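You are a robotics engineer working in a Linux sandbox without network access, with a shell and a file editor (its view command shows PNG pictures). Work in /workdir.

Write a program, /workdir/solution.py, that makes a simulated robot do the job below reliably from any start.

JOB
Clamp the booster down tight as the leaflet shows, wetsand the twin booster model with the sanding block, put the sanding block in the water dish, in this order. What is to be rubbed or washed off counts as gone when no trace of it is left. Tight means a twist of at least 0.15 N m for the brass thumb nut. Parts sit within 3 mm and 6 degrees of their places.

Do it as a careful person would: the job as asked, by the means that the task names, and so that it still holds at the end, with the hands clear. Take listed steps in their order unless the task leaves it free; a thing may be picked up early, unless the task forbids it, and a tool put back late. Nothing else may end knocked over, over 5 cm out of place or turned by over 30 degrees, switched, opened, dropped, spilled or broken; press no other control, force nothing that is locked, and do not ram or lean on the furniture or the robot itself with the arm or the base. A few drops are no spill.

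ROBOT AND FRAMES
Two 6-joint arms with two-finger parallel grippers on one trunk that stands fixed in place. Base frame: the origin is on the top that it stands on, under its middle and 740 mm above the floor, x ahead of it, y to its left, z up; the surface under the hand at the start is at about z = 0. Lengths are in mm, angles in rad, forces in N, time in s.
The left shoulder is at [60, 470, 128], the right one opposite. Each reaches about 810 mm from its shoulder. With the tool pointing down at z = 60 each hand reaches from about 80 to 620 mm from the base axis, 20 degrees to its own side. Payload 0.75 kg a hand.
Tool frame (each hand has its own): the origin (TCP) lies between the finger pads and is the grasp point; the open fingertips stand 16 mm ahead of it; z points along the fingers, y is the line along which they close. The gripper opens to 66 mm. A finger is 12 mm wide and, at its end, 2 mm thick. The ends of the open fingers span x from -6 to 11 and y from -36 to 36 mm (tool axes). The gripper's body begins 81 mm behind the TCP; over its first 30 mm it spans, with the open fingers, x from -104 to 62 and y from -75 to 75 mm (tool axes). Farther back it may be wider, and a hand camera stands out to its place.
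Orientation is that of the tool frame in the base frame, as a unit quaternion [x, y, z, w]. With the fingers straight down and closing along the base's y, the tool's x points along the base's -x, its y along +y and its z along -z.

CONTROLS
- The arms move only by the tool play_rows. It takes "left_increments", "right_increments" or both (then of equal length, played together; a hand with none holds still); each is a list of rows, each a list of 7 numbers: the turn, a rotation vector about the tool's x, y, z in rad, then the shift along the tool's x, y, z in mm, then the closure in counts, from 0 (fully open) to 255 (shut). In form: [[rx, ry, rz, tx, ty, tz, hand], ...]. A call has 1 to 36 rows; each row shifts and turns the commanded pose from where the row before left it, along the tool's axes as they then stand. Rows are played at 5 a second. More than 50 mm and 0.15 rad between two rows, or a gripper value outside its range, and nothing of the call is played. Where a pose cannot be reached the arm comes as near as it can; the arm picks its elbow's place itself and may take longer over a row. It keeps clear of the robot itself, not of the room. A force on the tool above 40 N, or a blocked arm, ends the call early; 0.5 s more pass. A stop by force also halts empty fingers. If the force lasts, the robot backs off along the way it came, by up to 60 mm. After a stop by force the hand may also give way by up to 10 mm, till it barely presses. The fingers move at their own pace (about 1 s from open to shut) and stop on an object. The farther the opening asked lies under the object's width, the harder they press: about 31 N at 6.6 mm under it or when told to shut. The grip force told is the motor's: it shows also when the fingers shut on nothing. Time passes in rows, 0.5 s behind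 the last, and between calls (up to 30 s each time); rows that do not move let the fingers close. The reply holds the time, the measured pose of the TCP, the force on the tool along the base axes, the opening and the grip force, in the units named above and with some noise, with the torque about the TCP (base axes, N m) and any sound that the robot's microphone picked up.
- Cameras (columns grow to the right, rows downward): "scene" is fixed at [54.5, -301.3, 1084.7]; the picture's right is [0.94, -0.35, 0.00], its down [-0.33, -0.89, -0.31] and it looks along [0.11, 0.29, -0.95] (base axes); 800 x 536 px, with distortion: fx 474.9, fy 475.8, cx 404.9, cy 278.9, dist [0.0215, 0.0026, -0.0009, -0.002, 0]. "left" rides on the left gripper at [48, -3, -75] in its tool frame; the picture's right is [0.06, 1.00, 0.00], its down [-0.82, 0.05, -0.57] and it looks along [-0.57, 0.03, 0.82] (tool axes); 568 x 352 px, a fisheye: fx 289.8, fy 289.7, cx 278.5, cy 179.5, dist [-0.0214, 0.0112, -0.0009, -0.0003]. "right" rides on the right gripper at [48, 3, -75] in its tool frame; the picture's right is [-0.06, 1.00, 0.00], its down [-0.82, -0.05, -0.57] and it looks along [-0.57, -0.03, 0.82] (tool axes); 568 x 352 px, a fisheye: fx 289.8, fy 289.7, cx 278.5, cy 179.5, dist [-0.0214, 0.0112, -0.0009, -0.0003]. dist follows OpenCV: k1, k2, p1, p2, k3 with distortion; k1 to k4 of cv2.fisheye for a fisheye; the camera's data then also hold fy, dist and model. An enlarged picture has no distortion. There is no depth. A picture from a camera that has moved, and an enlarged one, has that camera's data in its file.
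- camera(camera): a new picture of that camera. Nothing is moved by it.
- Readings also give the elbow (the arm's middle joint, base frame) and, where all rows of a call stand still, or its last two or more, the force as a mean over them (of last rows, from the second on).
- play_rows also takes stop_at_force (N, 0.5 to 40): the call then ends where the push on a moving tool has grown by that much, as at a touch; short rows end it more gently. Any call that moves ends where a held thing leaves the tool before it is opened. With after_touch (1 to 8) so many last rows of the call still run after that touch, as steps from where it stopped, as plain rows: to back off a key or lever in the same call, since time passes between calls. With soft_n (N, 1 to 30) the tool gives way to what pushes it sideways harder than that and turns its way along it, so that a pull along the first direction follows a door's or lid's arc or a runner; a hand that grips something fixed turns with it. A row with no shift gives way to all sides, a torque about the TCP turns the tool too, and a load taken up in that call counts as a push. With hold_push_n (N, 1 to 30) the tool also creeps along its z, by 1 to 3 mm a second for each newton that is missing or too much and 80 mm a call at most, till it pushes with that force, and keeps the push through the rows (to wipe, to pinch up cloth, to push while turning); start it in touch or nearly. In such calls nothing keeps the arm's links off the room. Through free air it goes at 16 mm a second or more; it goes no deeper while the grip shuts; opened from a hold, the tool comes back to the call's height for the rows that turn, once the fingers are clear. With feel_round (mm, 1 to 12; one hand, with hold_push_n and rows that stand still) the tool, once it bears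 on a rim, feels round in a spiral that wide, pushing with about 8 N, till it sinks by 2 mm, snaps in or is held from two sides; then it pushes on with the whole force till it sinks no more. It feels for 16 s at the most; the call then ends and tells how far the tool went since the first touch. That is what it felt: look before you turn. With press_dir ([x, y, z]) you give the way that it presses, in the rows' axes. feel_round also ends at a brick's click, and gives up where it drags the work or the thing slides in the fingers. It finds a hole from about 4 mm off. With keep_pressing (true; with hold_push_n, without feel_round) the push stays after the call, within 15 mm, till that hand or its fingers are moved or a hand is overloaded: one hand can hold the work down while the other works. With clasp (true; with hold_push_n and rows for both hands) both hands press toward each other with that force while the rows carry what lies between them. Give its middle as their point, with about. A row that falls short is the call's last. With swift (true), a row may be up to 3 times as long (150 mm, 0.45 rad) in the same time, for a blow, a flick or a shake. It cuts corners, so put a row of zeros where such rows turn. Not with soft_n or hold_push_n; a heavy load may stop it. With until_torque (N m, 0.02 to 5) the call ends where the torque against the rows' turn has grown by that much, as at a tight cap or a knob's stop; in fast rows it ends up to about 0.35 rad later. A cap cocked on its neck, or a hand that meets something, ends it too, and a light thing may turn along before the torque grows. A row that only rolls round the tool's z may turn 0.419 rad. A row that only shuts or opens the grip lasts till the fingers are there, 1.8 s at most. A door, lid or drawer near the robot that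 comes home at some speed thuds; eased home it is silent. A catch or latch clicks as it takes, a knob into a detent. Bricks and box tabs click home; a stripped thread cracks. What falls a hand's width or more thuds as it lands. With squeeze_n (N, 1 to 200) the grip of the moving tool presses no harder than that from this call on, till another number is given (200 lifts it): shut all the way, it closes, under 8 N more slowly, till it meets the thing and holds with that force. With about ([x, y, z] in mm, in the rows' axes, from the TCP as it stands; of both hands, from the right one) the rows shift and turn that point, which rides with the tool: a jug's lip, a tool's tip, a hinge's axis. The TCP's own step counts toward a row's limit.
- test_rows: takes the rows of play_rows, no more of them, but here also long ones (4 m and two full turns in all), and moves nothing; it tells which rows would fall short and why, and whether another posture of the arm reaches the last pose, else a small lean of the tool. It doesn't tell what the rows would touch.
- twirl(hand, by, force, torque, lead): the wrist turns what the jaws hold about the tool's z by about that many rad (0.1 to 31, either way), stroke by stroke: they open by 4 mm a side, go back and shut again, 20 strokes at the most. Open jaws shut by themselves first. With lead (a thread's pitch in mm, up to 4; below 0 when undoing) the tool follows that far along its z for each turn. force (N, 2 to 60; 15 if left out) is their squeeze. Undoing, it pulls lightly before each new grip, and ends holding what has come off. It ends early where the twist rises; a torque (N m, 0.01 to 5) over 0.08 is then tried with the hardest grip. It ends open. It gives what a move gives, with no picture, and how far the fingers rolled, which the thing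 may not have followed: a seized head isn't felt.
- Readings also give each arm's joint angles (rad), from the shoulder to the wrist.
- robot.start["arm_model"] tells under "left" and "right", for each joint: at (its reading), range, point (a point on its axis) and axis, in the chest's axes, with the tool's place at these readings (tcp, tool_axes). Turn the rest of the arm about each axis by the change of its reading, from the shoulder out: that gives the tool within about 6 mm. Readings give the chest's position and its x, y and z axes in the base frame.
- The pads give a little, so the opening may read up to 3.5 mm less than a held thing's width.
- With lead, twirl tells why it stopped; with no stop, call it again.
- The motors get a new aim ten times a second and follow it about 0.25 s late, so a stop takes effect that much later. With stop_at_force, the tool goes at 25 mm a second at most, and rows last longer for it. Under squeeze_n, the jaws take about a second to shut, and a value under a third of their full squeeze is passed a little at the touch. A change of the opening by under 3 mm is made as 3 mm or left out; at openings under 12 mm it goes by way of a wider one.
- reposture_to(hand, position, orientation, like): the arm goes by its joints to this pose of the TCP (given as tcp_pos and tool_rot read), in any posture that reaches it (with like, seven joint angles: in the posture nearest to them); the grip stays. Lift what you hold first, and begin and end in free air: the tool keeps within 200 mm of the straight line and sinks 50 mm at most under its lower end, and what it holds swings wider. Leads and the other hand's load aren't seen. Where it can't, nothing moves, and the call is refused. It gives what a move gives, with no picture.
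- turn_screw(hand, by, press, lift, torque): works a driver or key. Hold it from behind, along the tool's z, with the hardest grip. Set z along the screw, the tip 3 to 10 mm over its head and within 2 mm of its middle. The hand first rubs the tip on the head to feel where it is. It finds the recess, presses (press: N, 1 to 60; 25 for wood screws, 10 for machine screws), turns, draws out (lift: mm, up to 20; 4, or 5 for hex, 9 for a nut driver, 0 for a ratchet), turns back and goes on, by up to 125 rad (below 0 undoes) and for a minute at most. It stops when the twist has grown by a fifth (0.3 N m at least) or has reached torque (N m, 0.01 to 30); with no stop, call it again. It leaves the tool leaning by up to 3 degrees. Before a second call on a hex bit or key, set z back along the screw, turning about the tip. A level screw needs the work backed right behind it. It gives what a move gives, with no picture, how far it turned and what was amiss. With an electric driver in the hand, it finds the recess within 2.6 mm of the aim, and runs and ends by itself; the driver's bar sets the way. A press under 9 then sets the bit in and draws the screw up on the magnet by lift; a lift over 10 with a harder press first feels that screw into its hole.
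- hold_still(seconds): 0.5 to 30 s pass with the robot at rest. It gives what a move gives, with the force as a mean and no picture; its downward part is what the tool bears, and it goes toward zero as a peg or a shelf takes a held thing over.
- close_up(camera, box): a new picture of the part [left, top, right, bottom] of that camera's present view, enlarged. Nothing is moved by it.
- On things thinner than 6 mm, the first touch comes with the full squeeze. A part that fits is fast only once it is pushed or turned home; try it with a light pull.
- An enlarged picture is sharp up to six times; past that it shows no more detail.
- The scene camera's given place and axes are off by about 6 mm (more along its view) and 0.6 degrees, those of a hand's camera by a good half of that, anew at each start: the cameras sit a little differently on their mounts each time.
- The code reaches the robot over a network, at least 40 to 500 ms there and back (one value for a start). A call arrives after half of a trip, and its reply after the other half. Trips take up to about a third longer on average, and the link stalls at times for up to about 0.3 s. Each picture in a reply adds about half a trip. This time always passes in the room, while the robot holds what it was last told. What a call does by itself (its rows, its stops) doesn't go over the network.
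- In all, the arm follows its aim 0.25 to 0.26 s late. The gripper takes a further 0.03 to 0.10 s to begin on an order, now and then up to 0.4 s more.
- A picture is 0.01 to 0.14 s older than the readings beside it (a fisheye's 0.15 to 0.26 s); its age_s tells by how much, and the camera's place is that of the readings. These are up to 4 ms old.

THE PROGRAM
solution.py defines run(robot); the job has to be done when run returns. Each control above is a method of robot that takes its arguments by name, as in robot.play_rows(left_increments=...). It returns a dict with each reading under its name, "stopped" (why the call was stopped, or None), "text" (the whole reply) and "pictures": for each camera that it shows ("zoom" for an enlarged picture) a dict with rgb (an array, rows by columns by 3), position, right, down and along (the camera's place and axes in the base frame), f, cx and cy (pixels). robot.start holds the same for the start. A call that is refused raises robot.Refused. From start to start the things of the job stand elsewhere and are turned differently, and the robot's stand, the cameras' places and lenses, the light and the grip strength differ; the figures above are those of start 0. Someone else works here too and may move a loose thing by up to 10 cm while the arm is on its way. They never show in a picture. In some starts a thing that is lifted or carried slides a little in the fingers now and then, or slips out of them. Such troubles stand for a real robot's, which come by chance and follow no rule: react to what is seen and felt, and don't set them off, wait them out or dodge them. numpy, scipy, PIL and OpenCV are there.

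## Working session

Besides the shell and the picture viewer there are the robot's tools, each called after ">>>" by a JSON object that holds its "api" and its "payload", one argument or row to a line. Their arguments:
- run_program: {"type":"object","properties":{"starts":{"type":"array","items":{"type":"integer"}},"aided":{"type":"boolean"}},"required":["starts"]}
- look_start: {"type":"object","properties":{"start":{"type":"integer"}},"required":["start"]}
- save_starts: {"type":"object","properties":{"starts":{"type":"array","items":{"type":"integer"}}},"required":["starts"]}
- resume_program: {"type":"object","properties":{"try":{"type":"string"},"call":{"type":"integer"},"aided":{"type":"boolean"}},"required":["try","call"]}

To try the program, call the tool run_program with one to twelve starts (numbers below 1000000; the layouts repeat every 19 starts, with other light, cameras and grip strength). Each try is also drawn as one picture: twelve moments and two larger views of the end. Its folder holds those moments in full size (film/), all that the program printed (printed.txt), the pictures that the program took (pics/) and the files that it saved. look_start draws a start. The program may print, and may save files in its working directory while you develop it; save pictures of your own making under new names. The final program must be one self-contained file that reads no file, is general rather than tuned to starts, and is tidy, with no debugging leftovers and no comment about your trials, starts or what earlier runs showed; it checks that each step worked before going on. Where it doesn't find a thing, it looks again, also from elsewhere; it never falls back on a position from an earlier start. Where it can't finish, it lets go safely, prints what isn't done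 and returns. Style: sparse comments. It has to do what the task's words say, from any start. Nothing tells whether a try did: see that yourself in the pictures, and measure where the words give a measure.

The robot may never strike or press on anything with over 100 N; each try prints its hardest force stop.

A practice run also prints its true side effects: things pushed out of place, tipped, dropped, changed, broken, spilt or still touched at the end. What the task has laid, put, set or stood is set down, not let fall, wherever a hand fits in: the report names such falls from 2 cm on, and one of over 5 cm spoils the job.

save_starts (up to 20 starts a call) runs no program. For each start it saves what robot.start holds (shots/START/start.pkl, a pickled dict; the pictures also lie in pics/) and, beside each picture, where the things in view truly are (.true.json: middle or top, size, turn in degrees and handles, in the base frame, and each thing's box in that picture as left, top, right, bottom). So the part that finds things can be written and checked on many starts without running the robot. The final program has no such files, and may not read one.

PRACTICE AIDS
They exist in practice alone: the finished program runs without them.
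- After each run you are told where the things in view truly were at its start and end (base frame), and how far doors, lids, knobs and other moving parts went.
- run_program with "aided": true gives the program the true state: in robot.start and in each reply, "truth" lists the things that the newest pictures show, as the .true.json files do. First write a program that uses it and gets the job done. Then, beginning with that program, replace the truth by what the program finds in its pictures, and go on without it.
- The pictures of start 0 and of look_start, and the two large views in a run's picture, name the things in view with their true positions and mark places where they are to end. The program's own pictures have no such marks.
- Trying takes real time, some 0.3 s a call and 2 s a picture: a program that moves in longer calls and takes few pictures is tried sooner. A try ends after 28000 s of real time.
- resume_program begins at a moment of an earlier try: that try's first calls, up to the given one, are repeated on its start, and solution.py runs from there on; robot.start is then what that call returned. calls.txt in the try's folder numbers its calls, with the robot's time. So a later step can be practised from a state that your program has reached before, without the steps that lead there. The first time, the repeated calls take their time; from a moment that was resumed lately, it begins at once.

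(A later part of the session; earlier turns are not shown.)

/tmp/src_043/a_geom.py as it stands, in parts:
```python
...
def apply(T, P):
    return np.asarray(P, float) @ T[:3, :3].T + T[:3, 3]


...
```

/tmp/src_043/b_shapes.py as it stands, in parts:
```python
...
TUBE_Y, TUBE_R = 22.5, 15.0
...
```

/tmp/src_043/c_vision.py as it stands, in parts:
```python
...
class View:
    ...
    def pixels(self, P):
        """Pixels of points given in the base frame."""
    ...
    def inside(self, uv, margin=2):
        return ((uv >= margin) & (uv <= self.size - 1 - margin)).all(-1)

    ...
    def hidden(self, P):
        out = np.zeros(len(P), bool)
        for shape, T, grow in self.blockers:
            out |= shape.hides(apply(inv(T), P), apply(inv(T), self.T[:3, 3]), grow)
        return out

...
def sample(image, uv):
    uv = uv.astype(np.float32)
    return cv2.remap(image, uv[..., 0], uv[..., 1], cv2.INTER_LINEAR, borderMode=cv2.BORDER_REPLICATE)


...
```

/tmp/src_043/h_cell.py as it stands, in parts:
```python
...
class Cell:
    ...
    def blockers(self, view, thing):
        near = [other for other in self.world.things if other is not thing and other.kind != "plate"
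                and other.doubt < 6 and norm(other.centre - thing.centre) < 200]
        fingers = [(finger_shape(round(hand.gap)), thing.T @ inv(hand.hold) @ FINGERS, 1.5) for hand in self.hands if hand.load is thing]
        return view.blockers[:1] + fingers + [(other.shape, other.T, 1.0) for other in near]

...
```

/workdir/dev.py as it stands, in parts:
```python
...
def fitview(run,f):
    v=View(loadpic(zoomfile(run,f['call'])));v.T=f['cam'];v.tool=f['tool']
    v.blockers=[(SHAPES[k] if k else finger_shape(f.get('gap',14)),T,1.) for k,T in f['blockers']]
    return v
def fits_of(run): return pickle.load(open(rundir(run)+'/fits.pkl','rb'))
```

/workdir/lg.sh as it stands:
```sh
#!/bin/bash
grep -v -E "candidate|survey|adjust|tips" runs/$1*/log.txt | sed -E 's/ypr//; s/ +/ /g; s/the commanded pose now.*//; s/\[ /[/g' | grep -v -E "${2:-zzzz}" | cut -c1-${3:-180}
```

View /workdir/v/m.png

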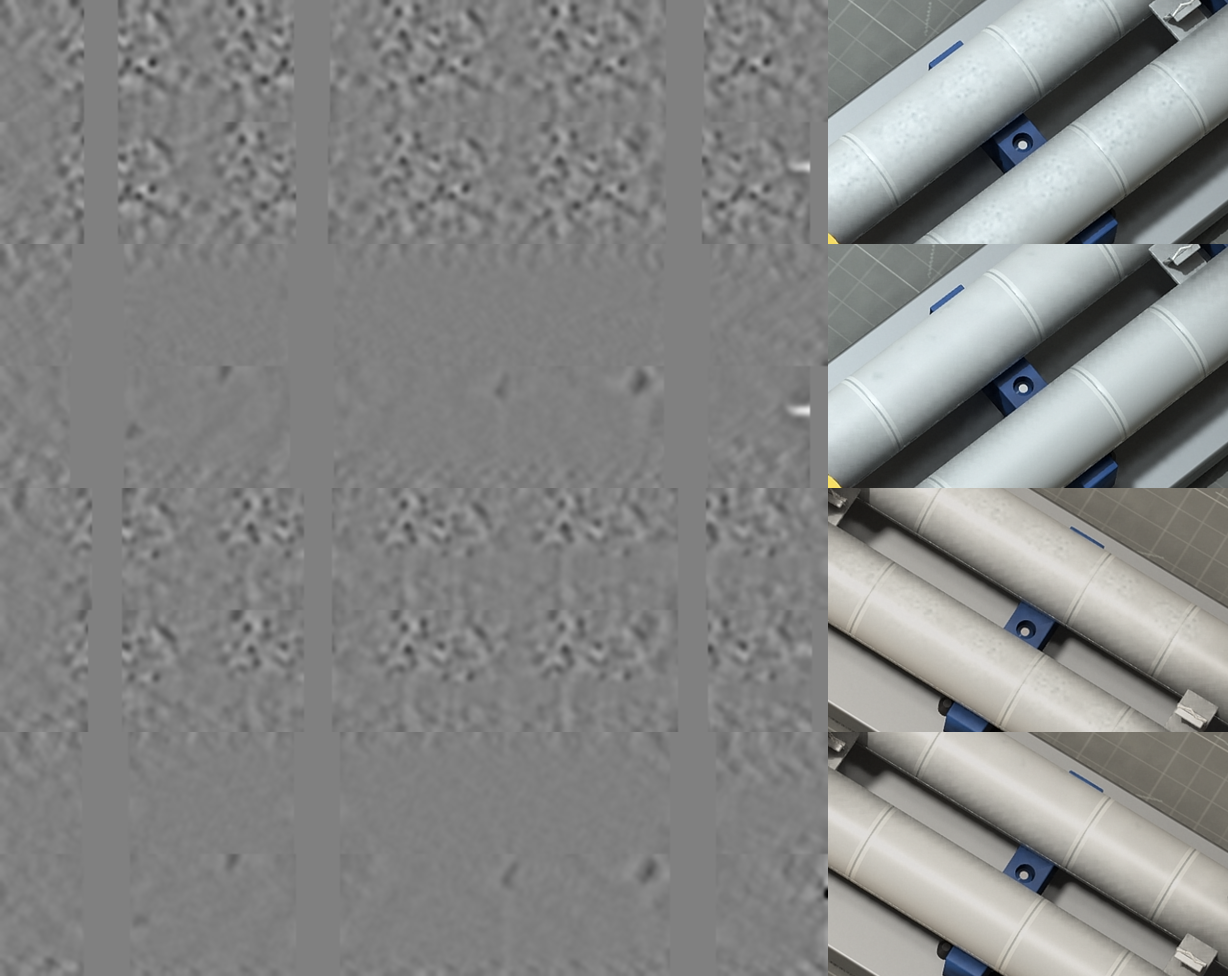

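```bash
cd /workdir && cat t32.py; for r in 043_start123 043_start119 043_start130 043_start131 043_start132 043_start114 043_start202 043_start109 043_start118 043_start117 041_start21 041_start120; do echo "== $r"; ./lg.sh $r "rub|settle|rose|opened|resynced" 125 | awk '/direct booster/{p=1} /CHECKPOINT fitting a booster/{p=0} p' | grep -E "direct|hold|pressed|plate|MISHAP|seat|shut" | grep -v hold_push | sed -E 's/fit //' | cut -c1-90 | head -24; done
```

```text
from dev import *
ims=[]
for a in sys.argv[1:]:
    run,call,kind=a.split(':')
    f=[f for f in fits_of(run) if f['call']==int(call) and f['kind']==kind][0]
    v=fitview(run,f)
    im=draw(v,[(SHAPES[kind],f['T']),(SHAPES[kind],f['guess'])],2);cv2.putText(im,a,(5,30),0,1,(255,255,0),2);ims.append(im)
sheet(ims,'v/m.png',2,900)
== 043_start123
[186] direct booster left 10 6.529850946561563
[198] shut 29.1 32.5 [-0.9 0.3 1.1]
[201] booster 0.73/0.34 hold [1.9 -0.3 0.5 1.5 -0.2 0.3]
[205] booster 0.78/0.36 hold [1.1 -0.3 0.4 1.4 0.2 0.3]
[205] plate 0.45/0.23 [320.5 -83.9 12.2] [150.8 0.3 -0.7] moved [0.6 2.6 2.4]
[209] booster 0.71/0.35 hold [1.2 -0.4 0.4 1.7 0.1 0.3]
[220] pressed [0.9 -2.1 0.1 -0.7 -0.4 -0.1]
[225] booster 0.60/0.48 seat [-2.2 1.8 1. 0.3 0.6 0. ]
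== 043_start119
[211] direct booster left 0 5.172720791671877
[226] shut 29.3 26.4 [-0.3 0.3 0.6]
[229] booster 0.72/0.35 hold [-2.6 0.3 0.5 -1.9 1.8 -0.3]
[233] booster 0.61/0.37 hold [-3.7 0.1 0.9 -1.6 2.3 -0.1]
[233] plate 0.59/0.17 [298.5 -63.8 4. ] [88.7 0.2 0.5] moved [3.7 0.5 -4.2]
[237] booster 0.64/0.35 hold [-0.5 0.7 0.8 -1.5 0.8 -0.1]
[249] pressed [-3.6 -2.2 6.2 -0.4 -0.4 -0. ]
[250] pressed [-3.6 -2.2 6.2 -0.4 -0.4 -0. ]
[251] pressed [-5. 1. 5.5 -0.3 -0.9 -0. ]
[256] booster 0.60/0.43 seat [1.3 4.2 7.9 -0.8 0.6 0.2]
== 043_start130
[185] direct booster left 0 5.553085941523032
[199] shut 29.3 23.6 [-0.5 0. 0.3]
[202] booster 0.75/0.37 hold [0.5 -0.3 -1.5 1.5 0.6 -0.1]
[206] booster 0.82/0.37 hold [2.5 -0.4 -1.5 1.8 0.4 -0.1]
[206] plate 0.70/0.20 [280.5 -80.3 -0.4] [166.8 0.3 -0.7] moved [-3.2 -8.1 -8.5]
[210] booster 0.76/0.37 hold [0.5 -0.4 -1.4 1.7 0.4 -0.1]
[216] MISHAP fitting a booster Mishap('the booster does not pass the studs') 
[225] booster 0.52/0.35 hold [1.5 -0.4 -8.3 2.7 1.1 0.2]
[246] direct booster right 0 4.307013229217548
[260] shut 28.1 23.0 [0.8 0.1 -2.2]
[263] booster 0.68/0.38 hold [0.4 0.3 -5. -1. 0.2 0.1]
[267] booster 0.68/0.39 hold [3.4 0.3 -4.9 -0.7 -0.1 0.1]
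[267] plate 0.65/0.16 [282.7 -73.2 7.6] [166.6 0.7 -0.5] moved [2.2 7.1 7.9]
[271] booster 0.71/0.39 hold [-0.1 0.3 -4.9 -0.8 0.3 0.1]
[283] pressed [0.4 1.6 0.9 0.5 -0.3 -0.1]
[288] booster 0.64/0.51 seat [-1.5 -0.8 3.7 2.1 0.3 0.2]
== 043_start131
[224] direct booster left 0 4.973304367803703
[237] shut 28.8 33.2 [-0.5 0.1 -1.3]
[240] booster 0.61/0.31 hold [1.1 0.7 -2.1 -2.1 0.1 0.2]
[244] booster 0.58/0.34 hold [-1.4 0.3 -1.7 -1.1 0.2 0. ]
[244] plate 0.51/0.15 [328.4 -46.6 8.6] [90.8 -0.2 -0.4] moved [4.9 0.7 -0.5]
[248] booster 0.52/0.32 hold [-1.1 0.5 -1.8 0.2 -0.2 0.2]
[260] pressed [-3.9 -2.2 3.7 0.2 0. -0.1]
[265] booster 0.44/0.41 seat [-2.3 4.1 4.8 -1.8 0.6 0. ]
[269] plate 0.55/0.27 [328.5 -46.6 9.1] [90.6 -0.2 -0.3] moved [0.1 -0.1 0.5]
[270] booster 0.69/0.45 seat [-0.2 6.1 1.9 1.4 0.7 -0.3]
[274] plate 0.54/0.39 [321.4 -47.5 5.1] [90.2 -0.5 -0.3] moved [-7.1 -0.8 -4. ]
[275] booster 0.75/0.60 seat [2.5 -8.1 8. -2.4 1.4 1.9]
[279] plate 0.34/0.29 [323. -45.6 8.8] [90.5 -0.4 0.2] moved [1.6 1.8 3.7]
[280] booster 0.73/0.57 seat [2.8 -1.5 5.4 1.4 0.4 0.3]
== 043_start132
[216] direct booster left 0 4.974456512736892
[231] shut 28.8 33.1 [-0.3 -1.3 -0.2]
[234] booster 0.73/0.35 hold [-6.8 0.7 -1.9 -2.6 0.2 -0. ]
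[238] booster 0.61/0.36 hold [-9.4 0.9 -3.6 -3.5 -1.6 -0.3]
[238] plate 0.58/0.17 [314.1 -51.3 6.5] [89.5 -0.3 0. ] moved [1. 1.4 -2.6]
[242] booster 0.61/0.34 hold [-9.2 1.3 -4.5 -4.7 -1. -0.2]
[250] pressed [-1.1 -2.2 5.4 -0.4 -0.1 0.1]
[255] booster 0.58/0.47 seat [-2.9 1.7 4.7 1.8 0.3 0.1]
== 043_start114
[267] direct booster right 0 4.666666666666667
[283] shut 29.2 33.1 [0. 0.5 1. ]
[286] booster 0.69/0.39 hold [0.2 0.7 -1.2 -1.6 1. 0.3]
[290] booster 0.74/0.39 hold [0.4 0.5 -1.2 -0.9 0.7 0.4]
[290] plate 0.84/0.24 [326.6 -137.2 8.1] [-0.5 -0.3 0.5] moved [0.8 1.6 -0. ]
[294] booster 0.72/0.39 hold [0.3 0.5 -1.2 -1. 0.7 0.4]
[300] pressed [-0.1 -0.4 4.1 0.1 -0.2 -0.1]
[305] booster 0.63/0.48 seat [1. -0.6 4.3 -1.5 -0.4 -0. ]
== 043_start202
[286] direct booster left 20 9.724040847553198
[301] shut 29.2 27.1 [-0.5 0.6 0.3]
[304] booster 0.78/0.37 hold [-1. -0.5 -1.2 1.5 -0.2 0.6]
[308] booster 0.82/0.39 hold [-1.5 -0.4 -1.3 1.4 -0. 0.6]
[308] plate 0.58/0.29 [273.9 -128.7 0.5] [168.4 1. -0.5] moved [0.6 -7. -7.2]
[312] booster 0.67/0.38 hold [-3. -0.3 -1.6 1. 0.2 0.4]
[323] pressed [1.4 1.4 18.1 0. -0.3 0.2]
[324] pressed [1.4 1.3 18.1 0. -0.3 0.2]
[325] pressed [-1.8 4.9 9.5 -0.3 -0.1 0.3]
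[326] pressed [-1.8 4.6 9.6 -0.5 -0.1 0.2]
[327] pressed [-4.3 5.6 9.6 -1.5 -0.8 -0. ]
[327] MISHAP fitting a booster Mishap('the booster does not go down to its seat') 
[336] booster 0.84/0.37 hold [-0.9 -0.7 -1.6 2.2 -0.6 0.7]
[399] direct booster right 0 3.9533333333333207
[412] shut 29.2 26.7 [-0.3 0.5 0.4]
[415] booster 0.71/0.41 hold [2.9 0.8 -1.7 -1.8 0.7 0.3]
[419] booster 0.62/0.42 hold [0.5 0.4 -1.3 -0.5 0.7 0.3]
[419] plate 0.65/0.22 [271.6 -123.5 6.7] [168.5 0.6 0.1] moved [-2.3 5.2 6.2]
[423] booster 0.63/0.41 hold [3.5 0.6 -1.6 -1. 0.3 0.2]
[432] pressed [-1.3 1.4 4.7 -0.1 0. 0.3]
[437] booster 0.69/0.50 seat [-1. -2. 4.1 -1.5 -0.2 0. ]
== 043_start109
[372] direct booster left 0 4.93057347379643
[386] shut 29.4 23.8 [-0.9 -0.3 0.2]
[389] booster 0.78/0.38 hold [0.6 0.6 -0.5 -2. -0.1 0.1]
[393] booster 0.66/0.39 hold [-0.3 0.4 -0.1 -1.2 0.2 0.1]
[393] plate 0.68/0.16 [273.7 -67.7 1.8] [30.4 -0.2 0.4] moved [5.3 -6. -6.8]
[397] booster 0.69/0.38 hold [-0.1 0.5 -0.3 -1.6 0.1 0.1]
[403] MISHAP fitting a booster Mishap('the booster does not pass the studs') 
[412] booster 0.68/0.37 hold [3.1 0.5 -0.6 -1.8 0.1 0.1]
[496] direct booster left 0 5.554829105059442
[517] shut 29.4 24.0 [-1.2 1.4 -0.3]
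[520] booster 0.73/0.38 hold [0.5 0.4 -1.5 -1.6 0.7 0. ]
[521] MISHAP fitting a booster Mishap('the left arm was stopped on its way') 
[606] direct booster left 0 5.554829105059442
[624] shut 29.4 23.8 [-0.9 0.2 -0.5]
[627] booster 0.70/0.38 hold [-3.7 0.5 -1.3 -1.8 0.6 0.3]
[631] booster 0.65/0.38 hold [-1.6 0.5 -1.3 -1.7 0.5 0.2]
[631] plate 0.28/0.17 [271.7 -66.6 7.1] [25.4 0.1 0.1] moved [-2. 1.2 5.3]
[631] MISHAP fitting a booster Mishap('the plate is not where it was seen') 
[635] MISHAP fitting a booster Mishap('there is no place to put the booster down') 
[639] MISHAP fitting a booster Mishap('there is no place to put the booster down') 
[643] MISHAP fitting a booster Mishap('there is no place to put the booster down') 
[647] MISHAP fitting a booster Mishap('there is no place to put the booster down') 
== 043_start118
[222] direct booster left 0 3.9533333333333207
[235] shut 29.1 33.3 [-0.8 -0.2 -0.8]
[237] MISHAP fitting a booster Mishap('the left arm was stopped on its way') 
[307] direct booster left 0 3.9533333333333207
[322] shut 29.1 33.5 [-0.6 -0.4 0.1]
[325] booster 0.68/0.40 hold [1.5 -0.6 -0.5 2.3 0.6 -0.1]
[330] booster 0.64/0.41 hold [-1. -0.3 -0.1 1.7 0.8 -0. ]
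[330] plate 0.51/0.23 [253.6 -21.7 2.5] [22.7 0.1 0.2] moved [4.6 -6.7 -6.3]
[334] booster 0.64/0.41 hold [-0.7 -0.3 -0.1 1.7 0.7 -0.1]
[340] MISHAP fitting a booster Mishap('the booster does not pass the studs') 
[349] booster 0.63/0.41 hold [-0.2 -0.3 -0.5 1.8 1.5 -0.1]
[419] direct booster left 0 3.9533333333333207
[433] shut 29.1 33.2 [-1.2 -0.6 1.1]
[436] booster 0.56/0.38 hold [-2.6 0.4 0.4 -1.2 0.2 0.1]
[440] booster 0.62/0.39 hold [-2.9 0.4 0.5 -1.1 0.3 0. ]
[440] plate 0.56/0.12 [237.9 -18.6 7.9] [23.1 -0.1 -0. ] moved [-15.6 3. 5.4]
[444] booster 0.60/0.39 hold [-2.9 0.5 0.5 -1.3 0.4 0.1]
[454] pressed [0.3 -1.1 13.1 -0.3 -0.2 0.3]
[455] pressed [-0. -0.3 12.1 -0.2 -0.2 0.4]
[456] pressed [-9.2 5.6 6.5 0.1 -0.1 -0.8]
[461] booster 0.18/0.47 seat [-3.8 1.9 6.4 -0.3 -0.9 0.2]
[465] plate 0.52/0.40 [249.8 -14.4 8.1] [23.1 0.2 0.2] moved [11.9 4.2 0.2]
[466] booster 0.17/0.65 seat [-3.2 -2.7 -2. 1. 4.2 -2.2]
[470] plate 0.68/0.50 [248.4 -15. 7. ] [23. -0.1 -0.1] moved [-1.4 -0.6 -1.1]
== 043_start117
[179] direct booster right 20 8.91114766599738
[193] shut 29.1 22.6 [-1.4 -0.4 -0.5]
[196] booster 0.74/0.33 hold [0.7 -0.3 -2.2 1. 1. 0.5]
[200] booster 0.63/0.34 hold [0.4 -0.1 -1.9 0.3 0.7 0.3]
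[200] plate 0.80/0.18 [314.5 -123.5 7.4] [7.7 -0.3 0.4] moved [1. 0.4 -1.3]
[204] booster 0.70/0.33 hold [1.8 -0.4 -1.7 1.2 0.4 0.5]
[213] pressed [-0.3 1.3 4.2 0.2 -0.2 -0.3]
[218] booster 0.67/0.48 seat [-0.8 0.9 5.7 1. 0.3 -0.1]
== 041_start21
[199] direct booster left 0 3.9533333333333314
[211] shut 29.2 32.5 [-0.9 -0.3 0.3]
[214] booster 0.72/0.42 hold [-1.1 -0.5 1.4 1.9 1. -0. ]
[218] booster 0.77/0.42 hold [-1.3 -0.2 1.6 1.2 0.7 0. ]
[218] plate 0.60/0.22 [267.2 -2.2 5.7] [89.7 0.2 -0.1] moved [2. -0.7 -1.6]
[222] booster 0.64/0.42 hold [-1.2 -0.2 1.6 1.2 0.6 0.1]
[231] pressed [-0.6 -1.4 4.8 -0.3 -0. 0. ]
[232] pressed [-0.6 -1.4 4.8 -0.3 -0. 0. ]
[233] pressed [-1.7 1.3 4.9 -0.5 -1. 0.1]
[234] pressed [-1.7 1.5 4.8 -0.5 -1. 0.1]
[235] pressed [-2.1 1.3 4.6 -0.3 -1. 0.4]
[235] MISHAP fitting a booster Mishap('the booster does not go down to its seat') 
[244] booster 0.61/0.43 hold [-1.2 -0.6 0.7 2.9 1.1 0.5]
[267] direct booster left 0 3.9533333333333305
[283] shut 29.2 33.1 [-0.2 -0.1 -0. ]
[286] booster 0.67/0.42 hold [-2. -0.5 1.2 1.9 0.3 -0. ]
[290] booster 0.77/0.42 hold [-2.1 -0.3 1.4 1.5 0.1 -0. ]
[290] plate 0.63/0.23 [266.8 -2.1 6.1] [89.5 0.2 0. ] moved [-0.3 0.1 0.4]
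[294] booster 0.64/0.42 hold [-2. -0.3 1.3 1.5 0.1 -0. ]
[306] pressed [-0.6 -0.5 4.2 -0.2 -0.2 0.1]
[311] booster 0.75/0.50 seat [0.3 1.3 4.1 2. -0.2 0.1]
== 041_start120
[207] direct booster right 20 9.404814400507977
[221] shut 28.8 32.5 [-0.5 1.6 -1. ]
[224] booster 0.66/0.33 hold [-0.4 -0.9 -1.3 2.2 0.1 0.4]
[228] booster 0.56/0.33 hold [-1.2 -0.8 -1.4 1.5 0.2 0.2]
[228] plate 0.62/0.21 [285. -228.6 6.1] [9.5 -0.7 0.1] moved [0.4 -0.9 1. ]
[232] booster 0.67/0.33 hold [-1. -0.9 -1.4 2. 0.2 0.4]
[238] pressed [-1.9 0.1 13.5 -0.5 0.1 0.3]
[239] pressed [-0.8 0.4 4. -0.3 -0.1 0.3]
[244] booster 0.49/0.48 seat [-0.7 1.8 4.2 -0.3 -0.7 -0.3]
```

```bash
cd /workdir && python t32.py 043_start130:263:booster 043_start130:267:booster 043_start119:233:booster 043_start119:237:booster
```

```text
(no output)
```

View /workdir/v/m.png

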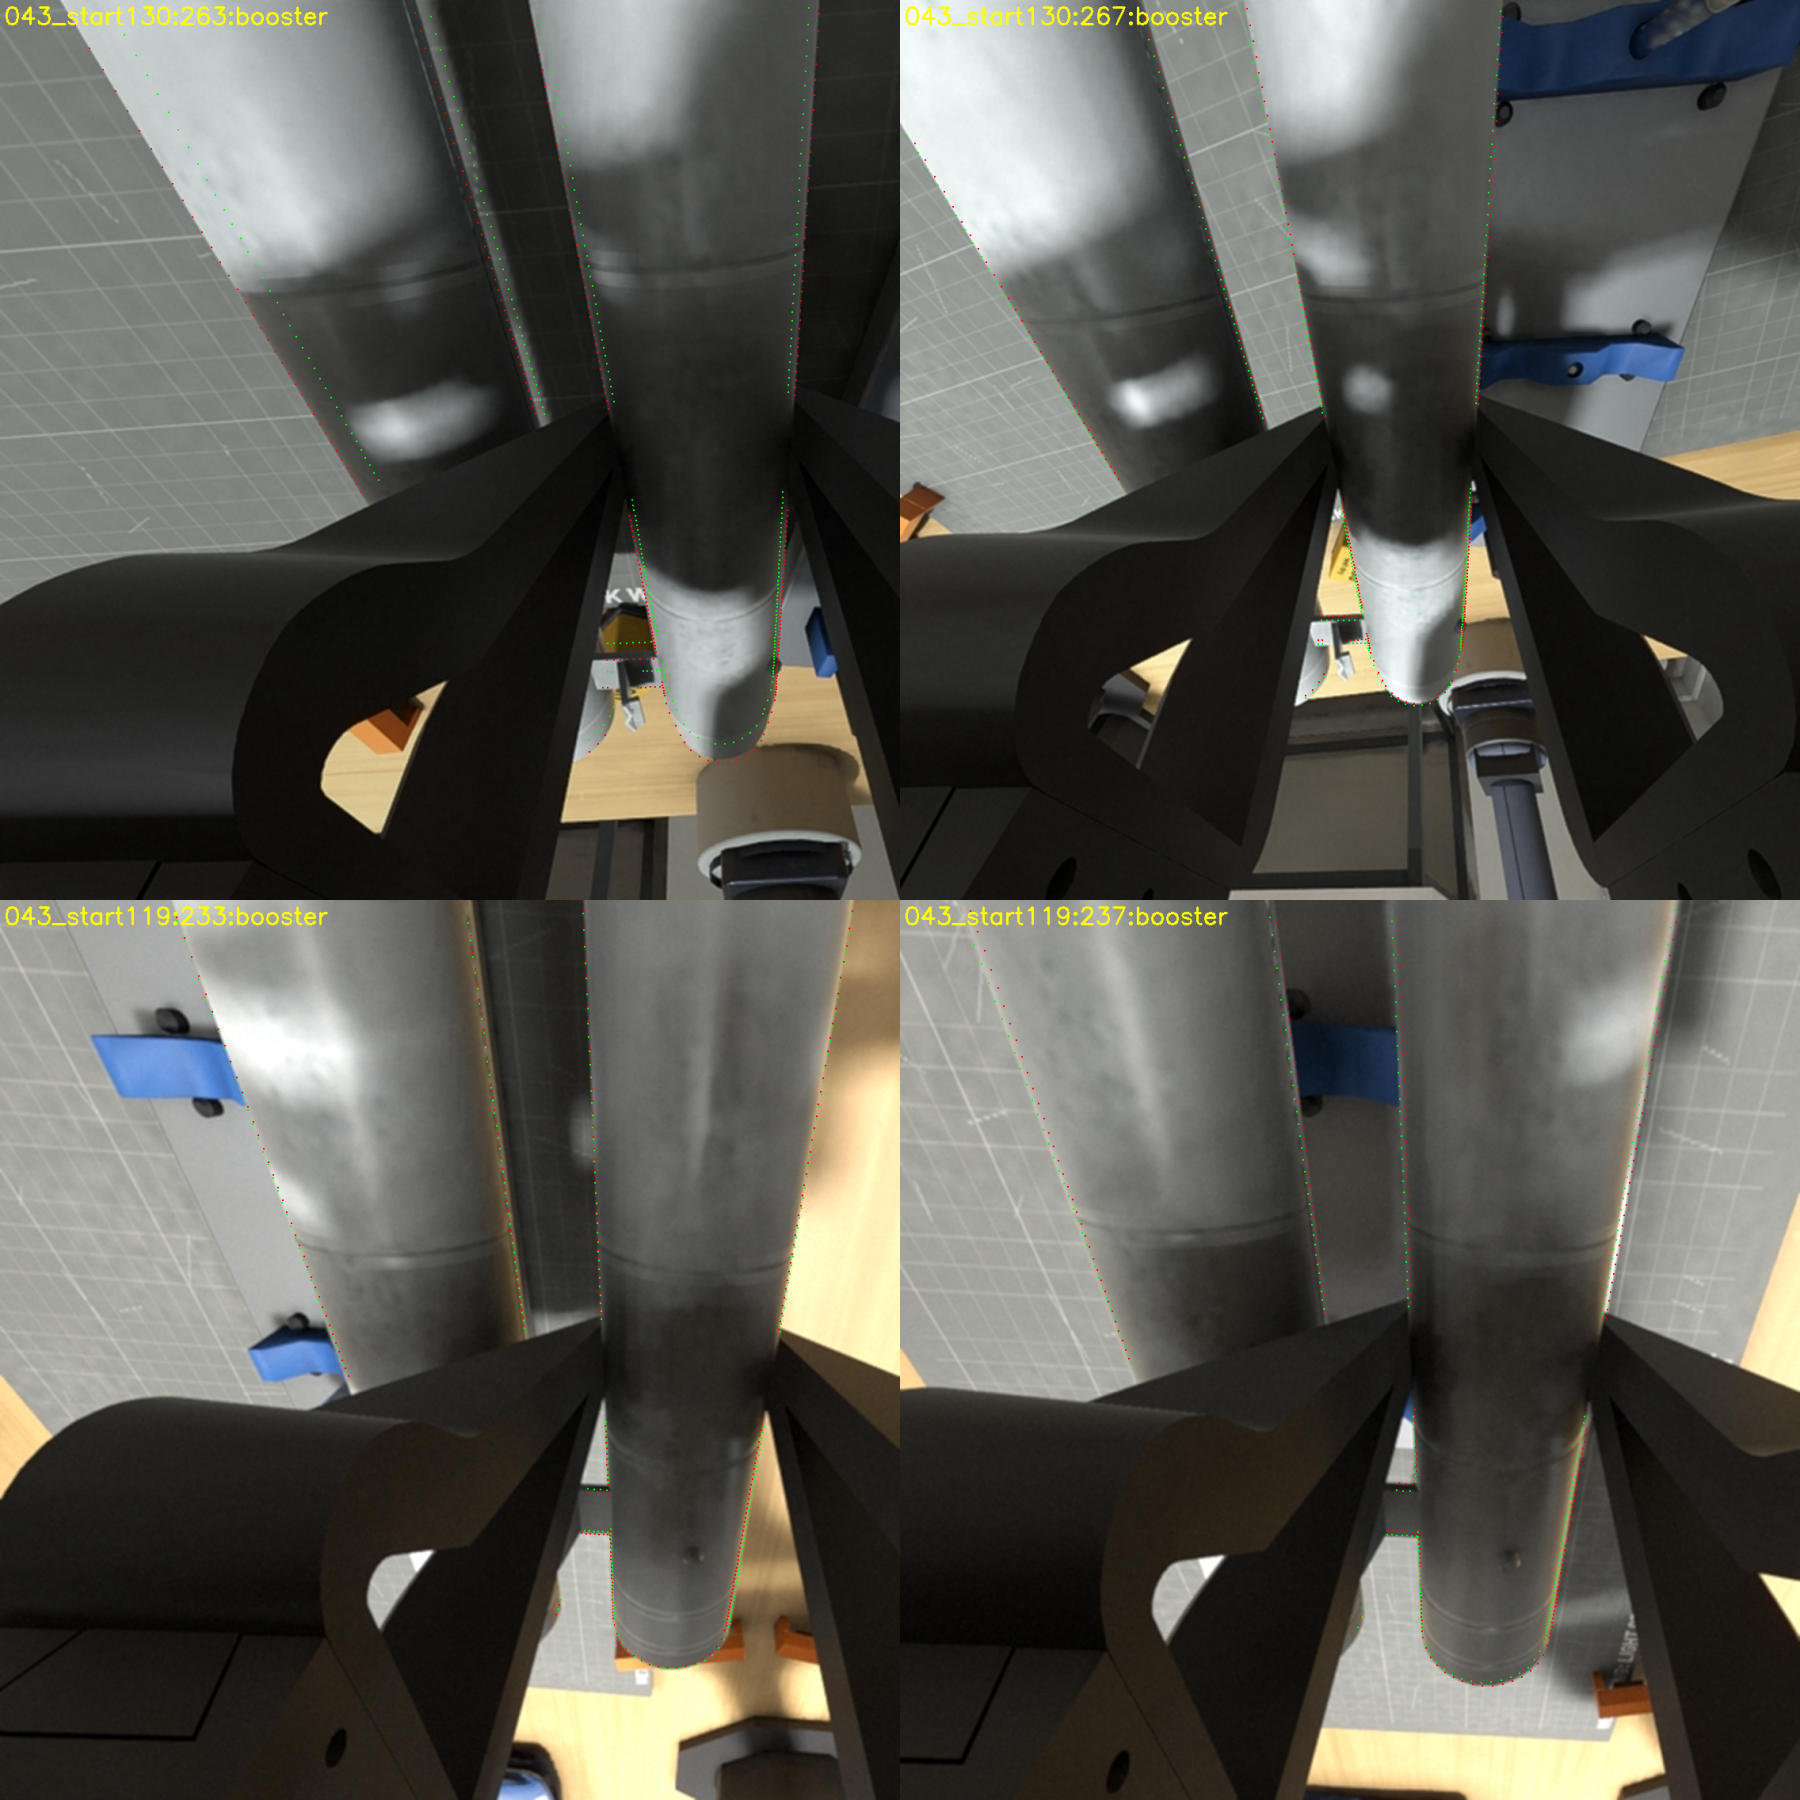

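```bash
cd /workdir && cat src/c_vision.py | head -160; cat > t41.py <<'E'
from dev import *
rows=[]
xs=np.arange(-75,75,0.2)
def profile(v,T):
    x,a=np.meshgrid(xs,np.linspace(-0.6,0.6,25));out=[];W=[]
    for y in (TUBE_Y,-TUBE_Y):
        P=apply(T,np.stack([x,y+TUBE_R*np.sin(a),TUBE_R*(1+np.cos(a))],-1))
        uv=v.pixels(P);ok=(v.inside(uv)&~v.hidden(P.reshape(-1,3)).reshape(x.shape))
        s=np.log(sample(v.rgb.mean(2).astype(np.float32),uv)+10)
        s=cv2.GaussianBlur(s,(0,0),1)-cv2.GaussianBlur(s,(0,0),5)
        out.append(s*ok)
    return np.vstack(out)
for run in sorted(glob.glob('runs/043_*')):
    run=os.path.basename(run)
    for f in fits_of(run):
        if f['kind']=='booster' and f['gap']<32 and len(rows)<40:
            v=fitview(run,f);v.blockers=v.blockers[:1]
            im=np.clip(128+profile(v,f['T'])*1500,0,255).astype(np.uint8)[::2]
            im=cv2.cvtColor(cv2.resize(im,None,fx=2,fy=1),cv2.COLOR_GRAY2RGB)
            for k in range(-70,71,10): im[-4:,int((k+75)*10)]=(255,0,0)
            cv2.putText(im,f"{run[9:]}:{f['call']}",(2,16),0,.5,(255,255,0),1)
            rows.append(im)
cv2.imwrite('v/m.png',np.vstack(rows)[...,::-1])
E
python t41.py
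```

```text
# ---------------------------------------------------------------- pictures

class View:
    """One picture with its camera. T is the camera's pose in the base frame."""

    def __init__(self, pic):
        u, _, vt = np.linalg.svd(np.column_stack([pic["right"], pic["down"], pic["along"]]))
        self.T = pose(pic["position"], u @ vt)
        self.rgb = np.asarray(pic["rgb"])
        self.size = np.array(self.rgb.shape[1::-1])
        self.f = np.array([pic["f"], pic.get("fy", pic["f"])], float)
        self.c = np.array([pic["cx"], pic["cy"]], float)
        self.model, self.dist = pic.get("model"), pic.get("dist")
        self.blockers = []

    def pixels(self, P):
        """Pixels of points given in the base frame."""
        C = (np.asarray(P, float) - self.T[:3, 3]) @ self.T[:3, :3]
        xy = C[..., :2] / np.maximum(C[..., 2:], 1e-3)
        if self.model == "fisheye":
            r = np.maximum(norm(xy), 1e-9)[..., None]
            a = np.arctan(r)
            xy = xy * a * np.polyval([*self.dist[::-1], 1], a * a) / r
        elif self.model:
            k1, k2, p1, p2, k3 = self.dist
            x, y = xy[..., 0], xy[..., 1]
            r2 = x * x + y * y
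            k = np.polyval([k3, k2, k1, 1], r2)
            xy = np.stack([x * k + 2 * p1 * x * y + p2 * (r2 + 2 * x * x),
                           y * k + 2 * p2 * x * y + p1 * (r2 + 2 * y * y)], -1)
        return xy * self.f + self.c

    def under(self, uv, z):
        """The points at height z that the pixels show, in a picture without distortion."""
        rays = np.concatenate([(uv - self.c) / self.f, np.ones_like(uv[..., :1])], -1) @ self.T[:3, :3].T
        return self.T[:3, 3] + rays * (z - self.T[2, 3]) / rays[..., 2:]

    def inside(self, uv, margin=2):
        return ((uv >= margin) & (uv <= self.size - 1 - margin)).all(-1)

    def scale(self, p):
        """Pixels per mm near the point p."""
        return self.f[0] / max((p - self.T[:3, 3]) @ self.T[:3, 2], 20.0)

    def hidden(self, P):
        out = np.zeros(len(P), bool)
        for shape, T, grow in self.blockers:
            out |= shape.hides(apply(inv(T), P), apply(inv(T), self.T[:3, 3]), grow)
        return out

    def smooth(self):
        return cv2.GaussianBlur(self.rgb.astype(np.float32), (0, 0), 0.7)


def enlarged(robot, camera, low, high):
    box = np.clip([low, high], 0, np.shape(robot.start["pictures"][camera]["rgb"])[1::-1])
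    return View(robot.close_up(camera=camera, box=box.astype(int).ravel().tolist())["pictures"]["zoom"])


def tones(rgb):
    """Log brightness and two log colour ratios: a shadow changes little but the first."""
    return np.log(rgb + 28) @ np.array([[1 / 3, 1.6, 0], [1 / 3, -1.6, 1.2], [1 / 3, 0, -1.2]], np.float32)


def sample(image, uv):
    uv = uv.astype(np.float32)
    return cv2.remap(image, uv[..., 0], uv[..., 1], cv2.INTER_LINEAR, borderMode=cv2.BORDER_REPLICATE)


def edge_points(view, shape, T, count=420, cut=True):
    """Evenly spread visible edge points (shape frame), their tangents and weights."""
    eye = apply(inv(T), view.T[:3, 3])
    a, b, weight = shape.seen_edges(eye)
    span = norm(np.cross(b - a, unit((a + b) / 2 - eye))) / norm((a + b) / 2 - eye) * weight
    total = np.r_[0, np.cumsum(span)]
    at = (np.arange(count) + 0.5) / count * total[-1]
    i = np.clip(np.searchsorted(total, at) - 1, 0, len(a) - 1)
    P = a[i] + (b - a)[i] * ((at - total[i]) / np.maximum(span[i], 1e-12))[:, None]
    world, keep = apply(T, P), ~shape.hides(P, eye)
    if cut:
        keep &= view.inside(view.pixels(world), 3) & ((world - view.T[:3, 3]) @ view.T[:3, 2] > 15) & ~view.hidden(world)
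    return P[keep], unit(b - a)[i][keep], np.minimum(weight[i][keep], 1.0)


def edge_frames(view, T, P, tangent):
    uv = view.pixels(apply(T, P))
    along = unit(view.pixels(apply(T, P + 0.1 * tangent)) - uv)
    return uv, along, along[:, ::-1] * [1, -1]


def edge_peaks(view, uv, along, across, reach, gains, keep=4):
    """The clearest picture edges across each model edge: signed distances (px) and clarity (0 to 1)."""
    s = np.arange(-reach - 2, reach + 3, dtype=float)
    grid = uv[:, None] + s[None, :, None] * across[:, None]
    lines = [sample(view.smooth, grid + k * along[:, None]) for k in (-1.5, 0, 1.5)]
    mean = sum(lines) / 3
    step, tone = norm(mean[:, 2:] - mean[:, :-2]), tones(mean)
    before, here, after = step[:, :-2], step[:, 1:-1], step[:, 2:]
    contrast = norm((tone[:, 3:-1] - tone[:, 1:-3]) * gains)
    sideways = norm((tones(lines[2]) - tones(lines[0]))[:, 2:-2] * gains)
    strength = np.maximum(contrast - 0.7 * sideways - 0.012, 0) * ((here >= before) & (here > after))
    fine = 0.5 * (before - after) / np.minimum(before - 2 * here + after, -1e-9)
    place = s[2:-2] + np.clip(fine, -0.5, 0.5)
    best = np.argsort(-strength, axis=1)[:, :keep]
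    strength = np.take_along_axis(strength, best, 1)
    return np.take_along_axis(place, best, 1), strength ** 2 / (strength ** 2 + 0.07 ** 2)


def pixel_rates(view, T, P, across):
    """How far each edge point moves across its edge (px) per unit of a nudge of T."""
    world = apply(T, P)
    uv = view.pixels(world)
    rates = np.stack([((view.pixels(world + 0.05 * e) - uv) * across).sum(1) / 0.05 for e in np.eye(3)], 1)
    return np.c_[rates, np.cross(world - T[:3, 3], rates)]


class Fit:
    """A pose, the share of its edges found (in all, and in the worst direction) and in sight, and its information."""

    def __init__(self, T, score=0.0, worst=0.0, sight=0.0, info=None):
        self.T, self.score, self.worst, self.sight, self.info = T, score, worst, sight, info


def fit_edges(view, shape, T, prior, reaches=(16, 8, 4, 3), anchor=None, count=420):
    """Refines the pose T on the picture's edges. prior: 6 x 6 information of the offset from the anchor."""
    anchor = T if anchor is None else anchor
    count = int(count / np.clip(len(edge_points(view, shape, T, 100)[0]) / 80, 0.25, 1))
    for reach in reaches:
        P, tangent, weight = edge_points(view, shape, T, count)
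        if len(P) < 12:
            return Fit(T)
        uv, along, across = edge_frames(view, T, P, tangent)
        place, clarity = edge_peaks(view, uv, along, across, reach, shape.gains, 4 if reach < 10 else 6)
        J, x, start = pixel_rates(view, T, P, across), np.zeros(6), offset(T, anchor)
        for sigma in np.geomspace(reach * 0.55, max(reach * 0.16, 0.6), 7):
            miss = place - (J @ x)[:, None]
            like = clarity * np.exp(-0.5 * (miss / sigma) ** 2)
            share = like / (like.sum(1, keepdims=True) + 0.15) * weight[:, None] * 0.2 / sigma ** 2
            H = (J * share.sum(1)[:, None]).T @ J + prior
            x = x + np.linalg.solve(H, J.T @ (share * miss).sum(1) - prior @ (start + x))
        T = nudged(T, x)
    miss = place - (J @ x)[:, None]
    hit = (clarity * np.exp(-0.5 * (miss / 1.0) ** 2)).max(1)
    ways = np.arange(12) * np.pi / 12
    facing = (across @ [np.cos(ways), np.sin(ways)]) ** 4 * weight[:, None] + 1e-6
    return Fit(T, hit @ weight / weight.sum(), (hit @ facing / facing.sum(0)).min(), len(P) / count, H)


def belief(mm, degrees, axes=np.eye(3)):
    """Information matrix from standard deviations along the given axes."""
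    sigma = np.r_[np.broadcast_to(mm, 3), np.broadcast_to(degrees, 3) * DEG]
    both = np.kron(np.eye(2), axes)
    return both @ np.diag(sigma ** -2.0) @ both.T
```

View /workdir/v/m.png

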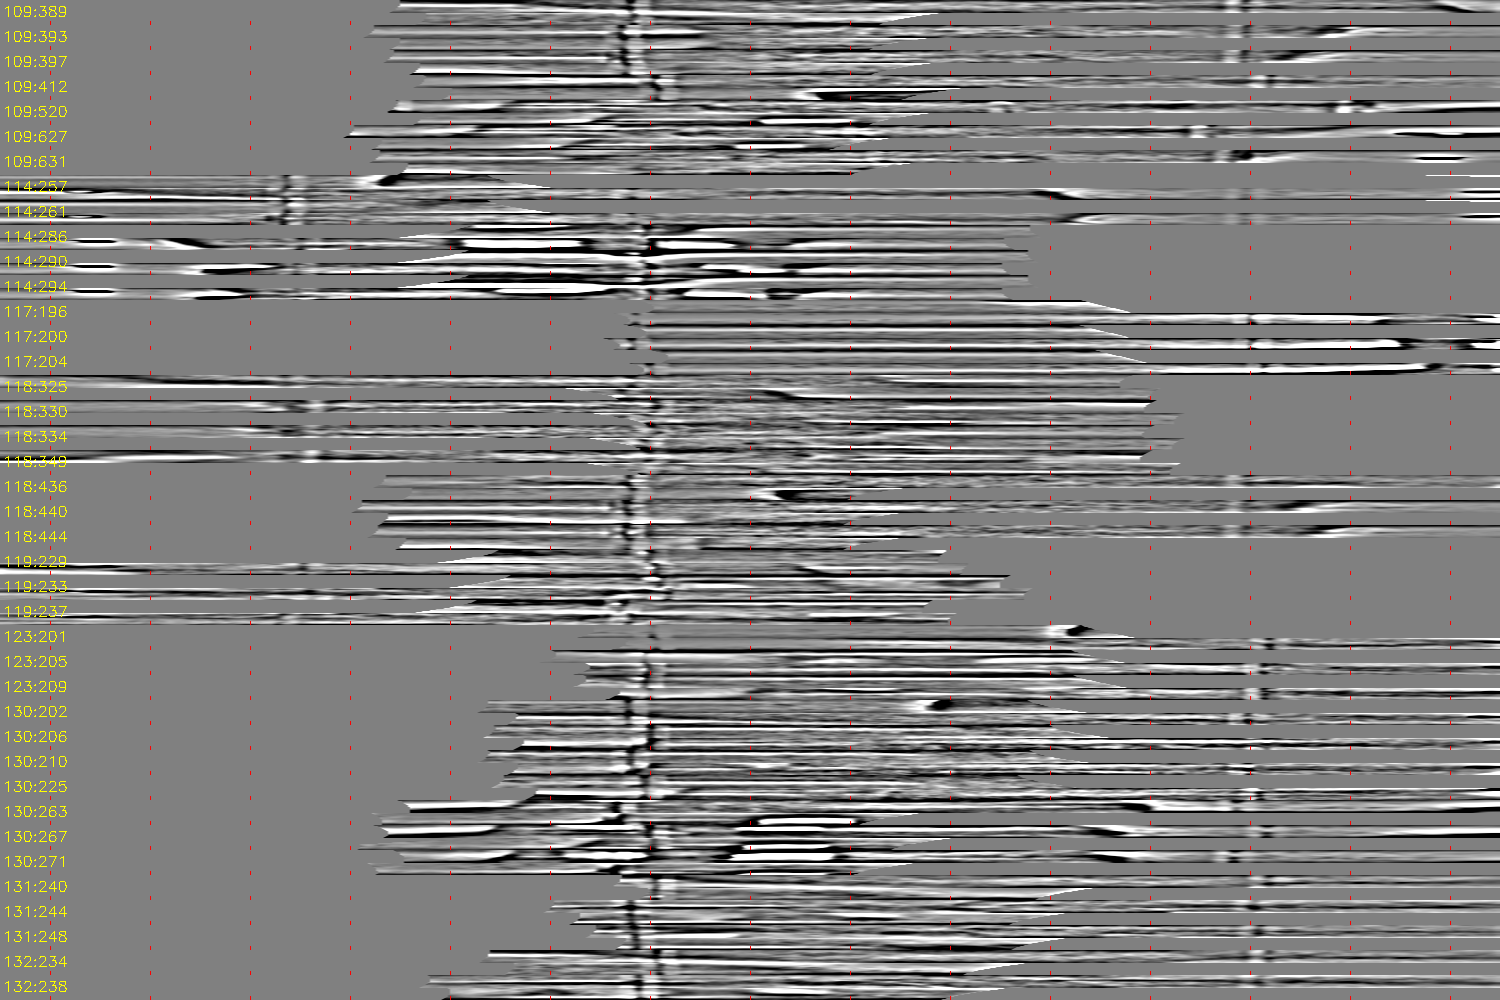

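```bash
cd /workdir && cat > t41.py <<'E'
from dev import *
rows=[]
xs=np.arange(-100,100,0.2)
def profile(v,T):
    x,a=np.meshgrid(xs,np.linspace(-0.6,0.6,15));out=[]
    for y in (TUBE_Y,-TUBE_Y):
        P=apply(T,np.stack([x,y+TUBE_R*np.sin(a),TUBE_R*(1+np.cos(a))],-1))
        uv=v.pixels(P);ok=(v.inside(uv)&~v.hidden(P.reshape(-1,3)).reshape(x.shape))
        s=np.log(sample(v.rgb.mean(2).astype(np.float32),uv)+10)
        s=-ndimage.gaussian_filter1d(s,2.0,axis=1,order=2)*4
        out.append(np.median(s*ok,0))
    return np.array(out)
mode=sys.argv[1]
for run in sorted(glob.glob('runs/043_*')+glob.glob('runs/041_*')):
    run=os.path.basename(run)
    for f in fits_of(run):
        if f['kind']=='booster' and (f['gap']<32)==(mode=='held') and len(rows)<64 and f['score']>.5:
            v=fitview(run,f);v.blockers=v.blockers[:1]
            im=np.clip(128+profile(v,f['T'])*6000,0,255).astype(np.uint8)
            im=cv2.cvtColor(cv2.resize(im,(1600,16),interpolation=cv2.INTER_NEAREST),cv2.COLOR_GRAY2RGB)
            for k in range(-90,91,10): im[-2:,int((k+100)*8)]=(255,0,0)
            cv2.putText(im,f"{run[9:]}:{f['call']}",(2,12),0,.4,(255,255,0),1)
            rows.append(im)
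cv2.imwrite(f'v/{mode}.png',np.vstack(rows)[...,::-1])
E
python t41.py held; python t41.py free
```

```text
(no output)
```

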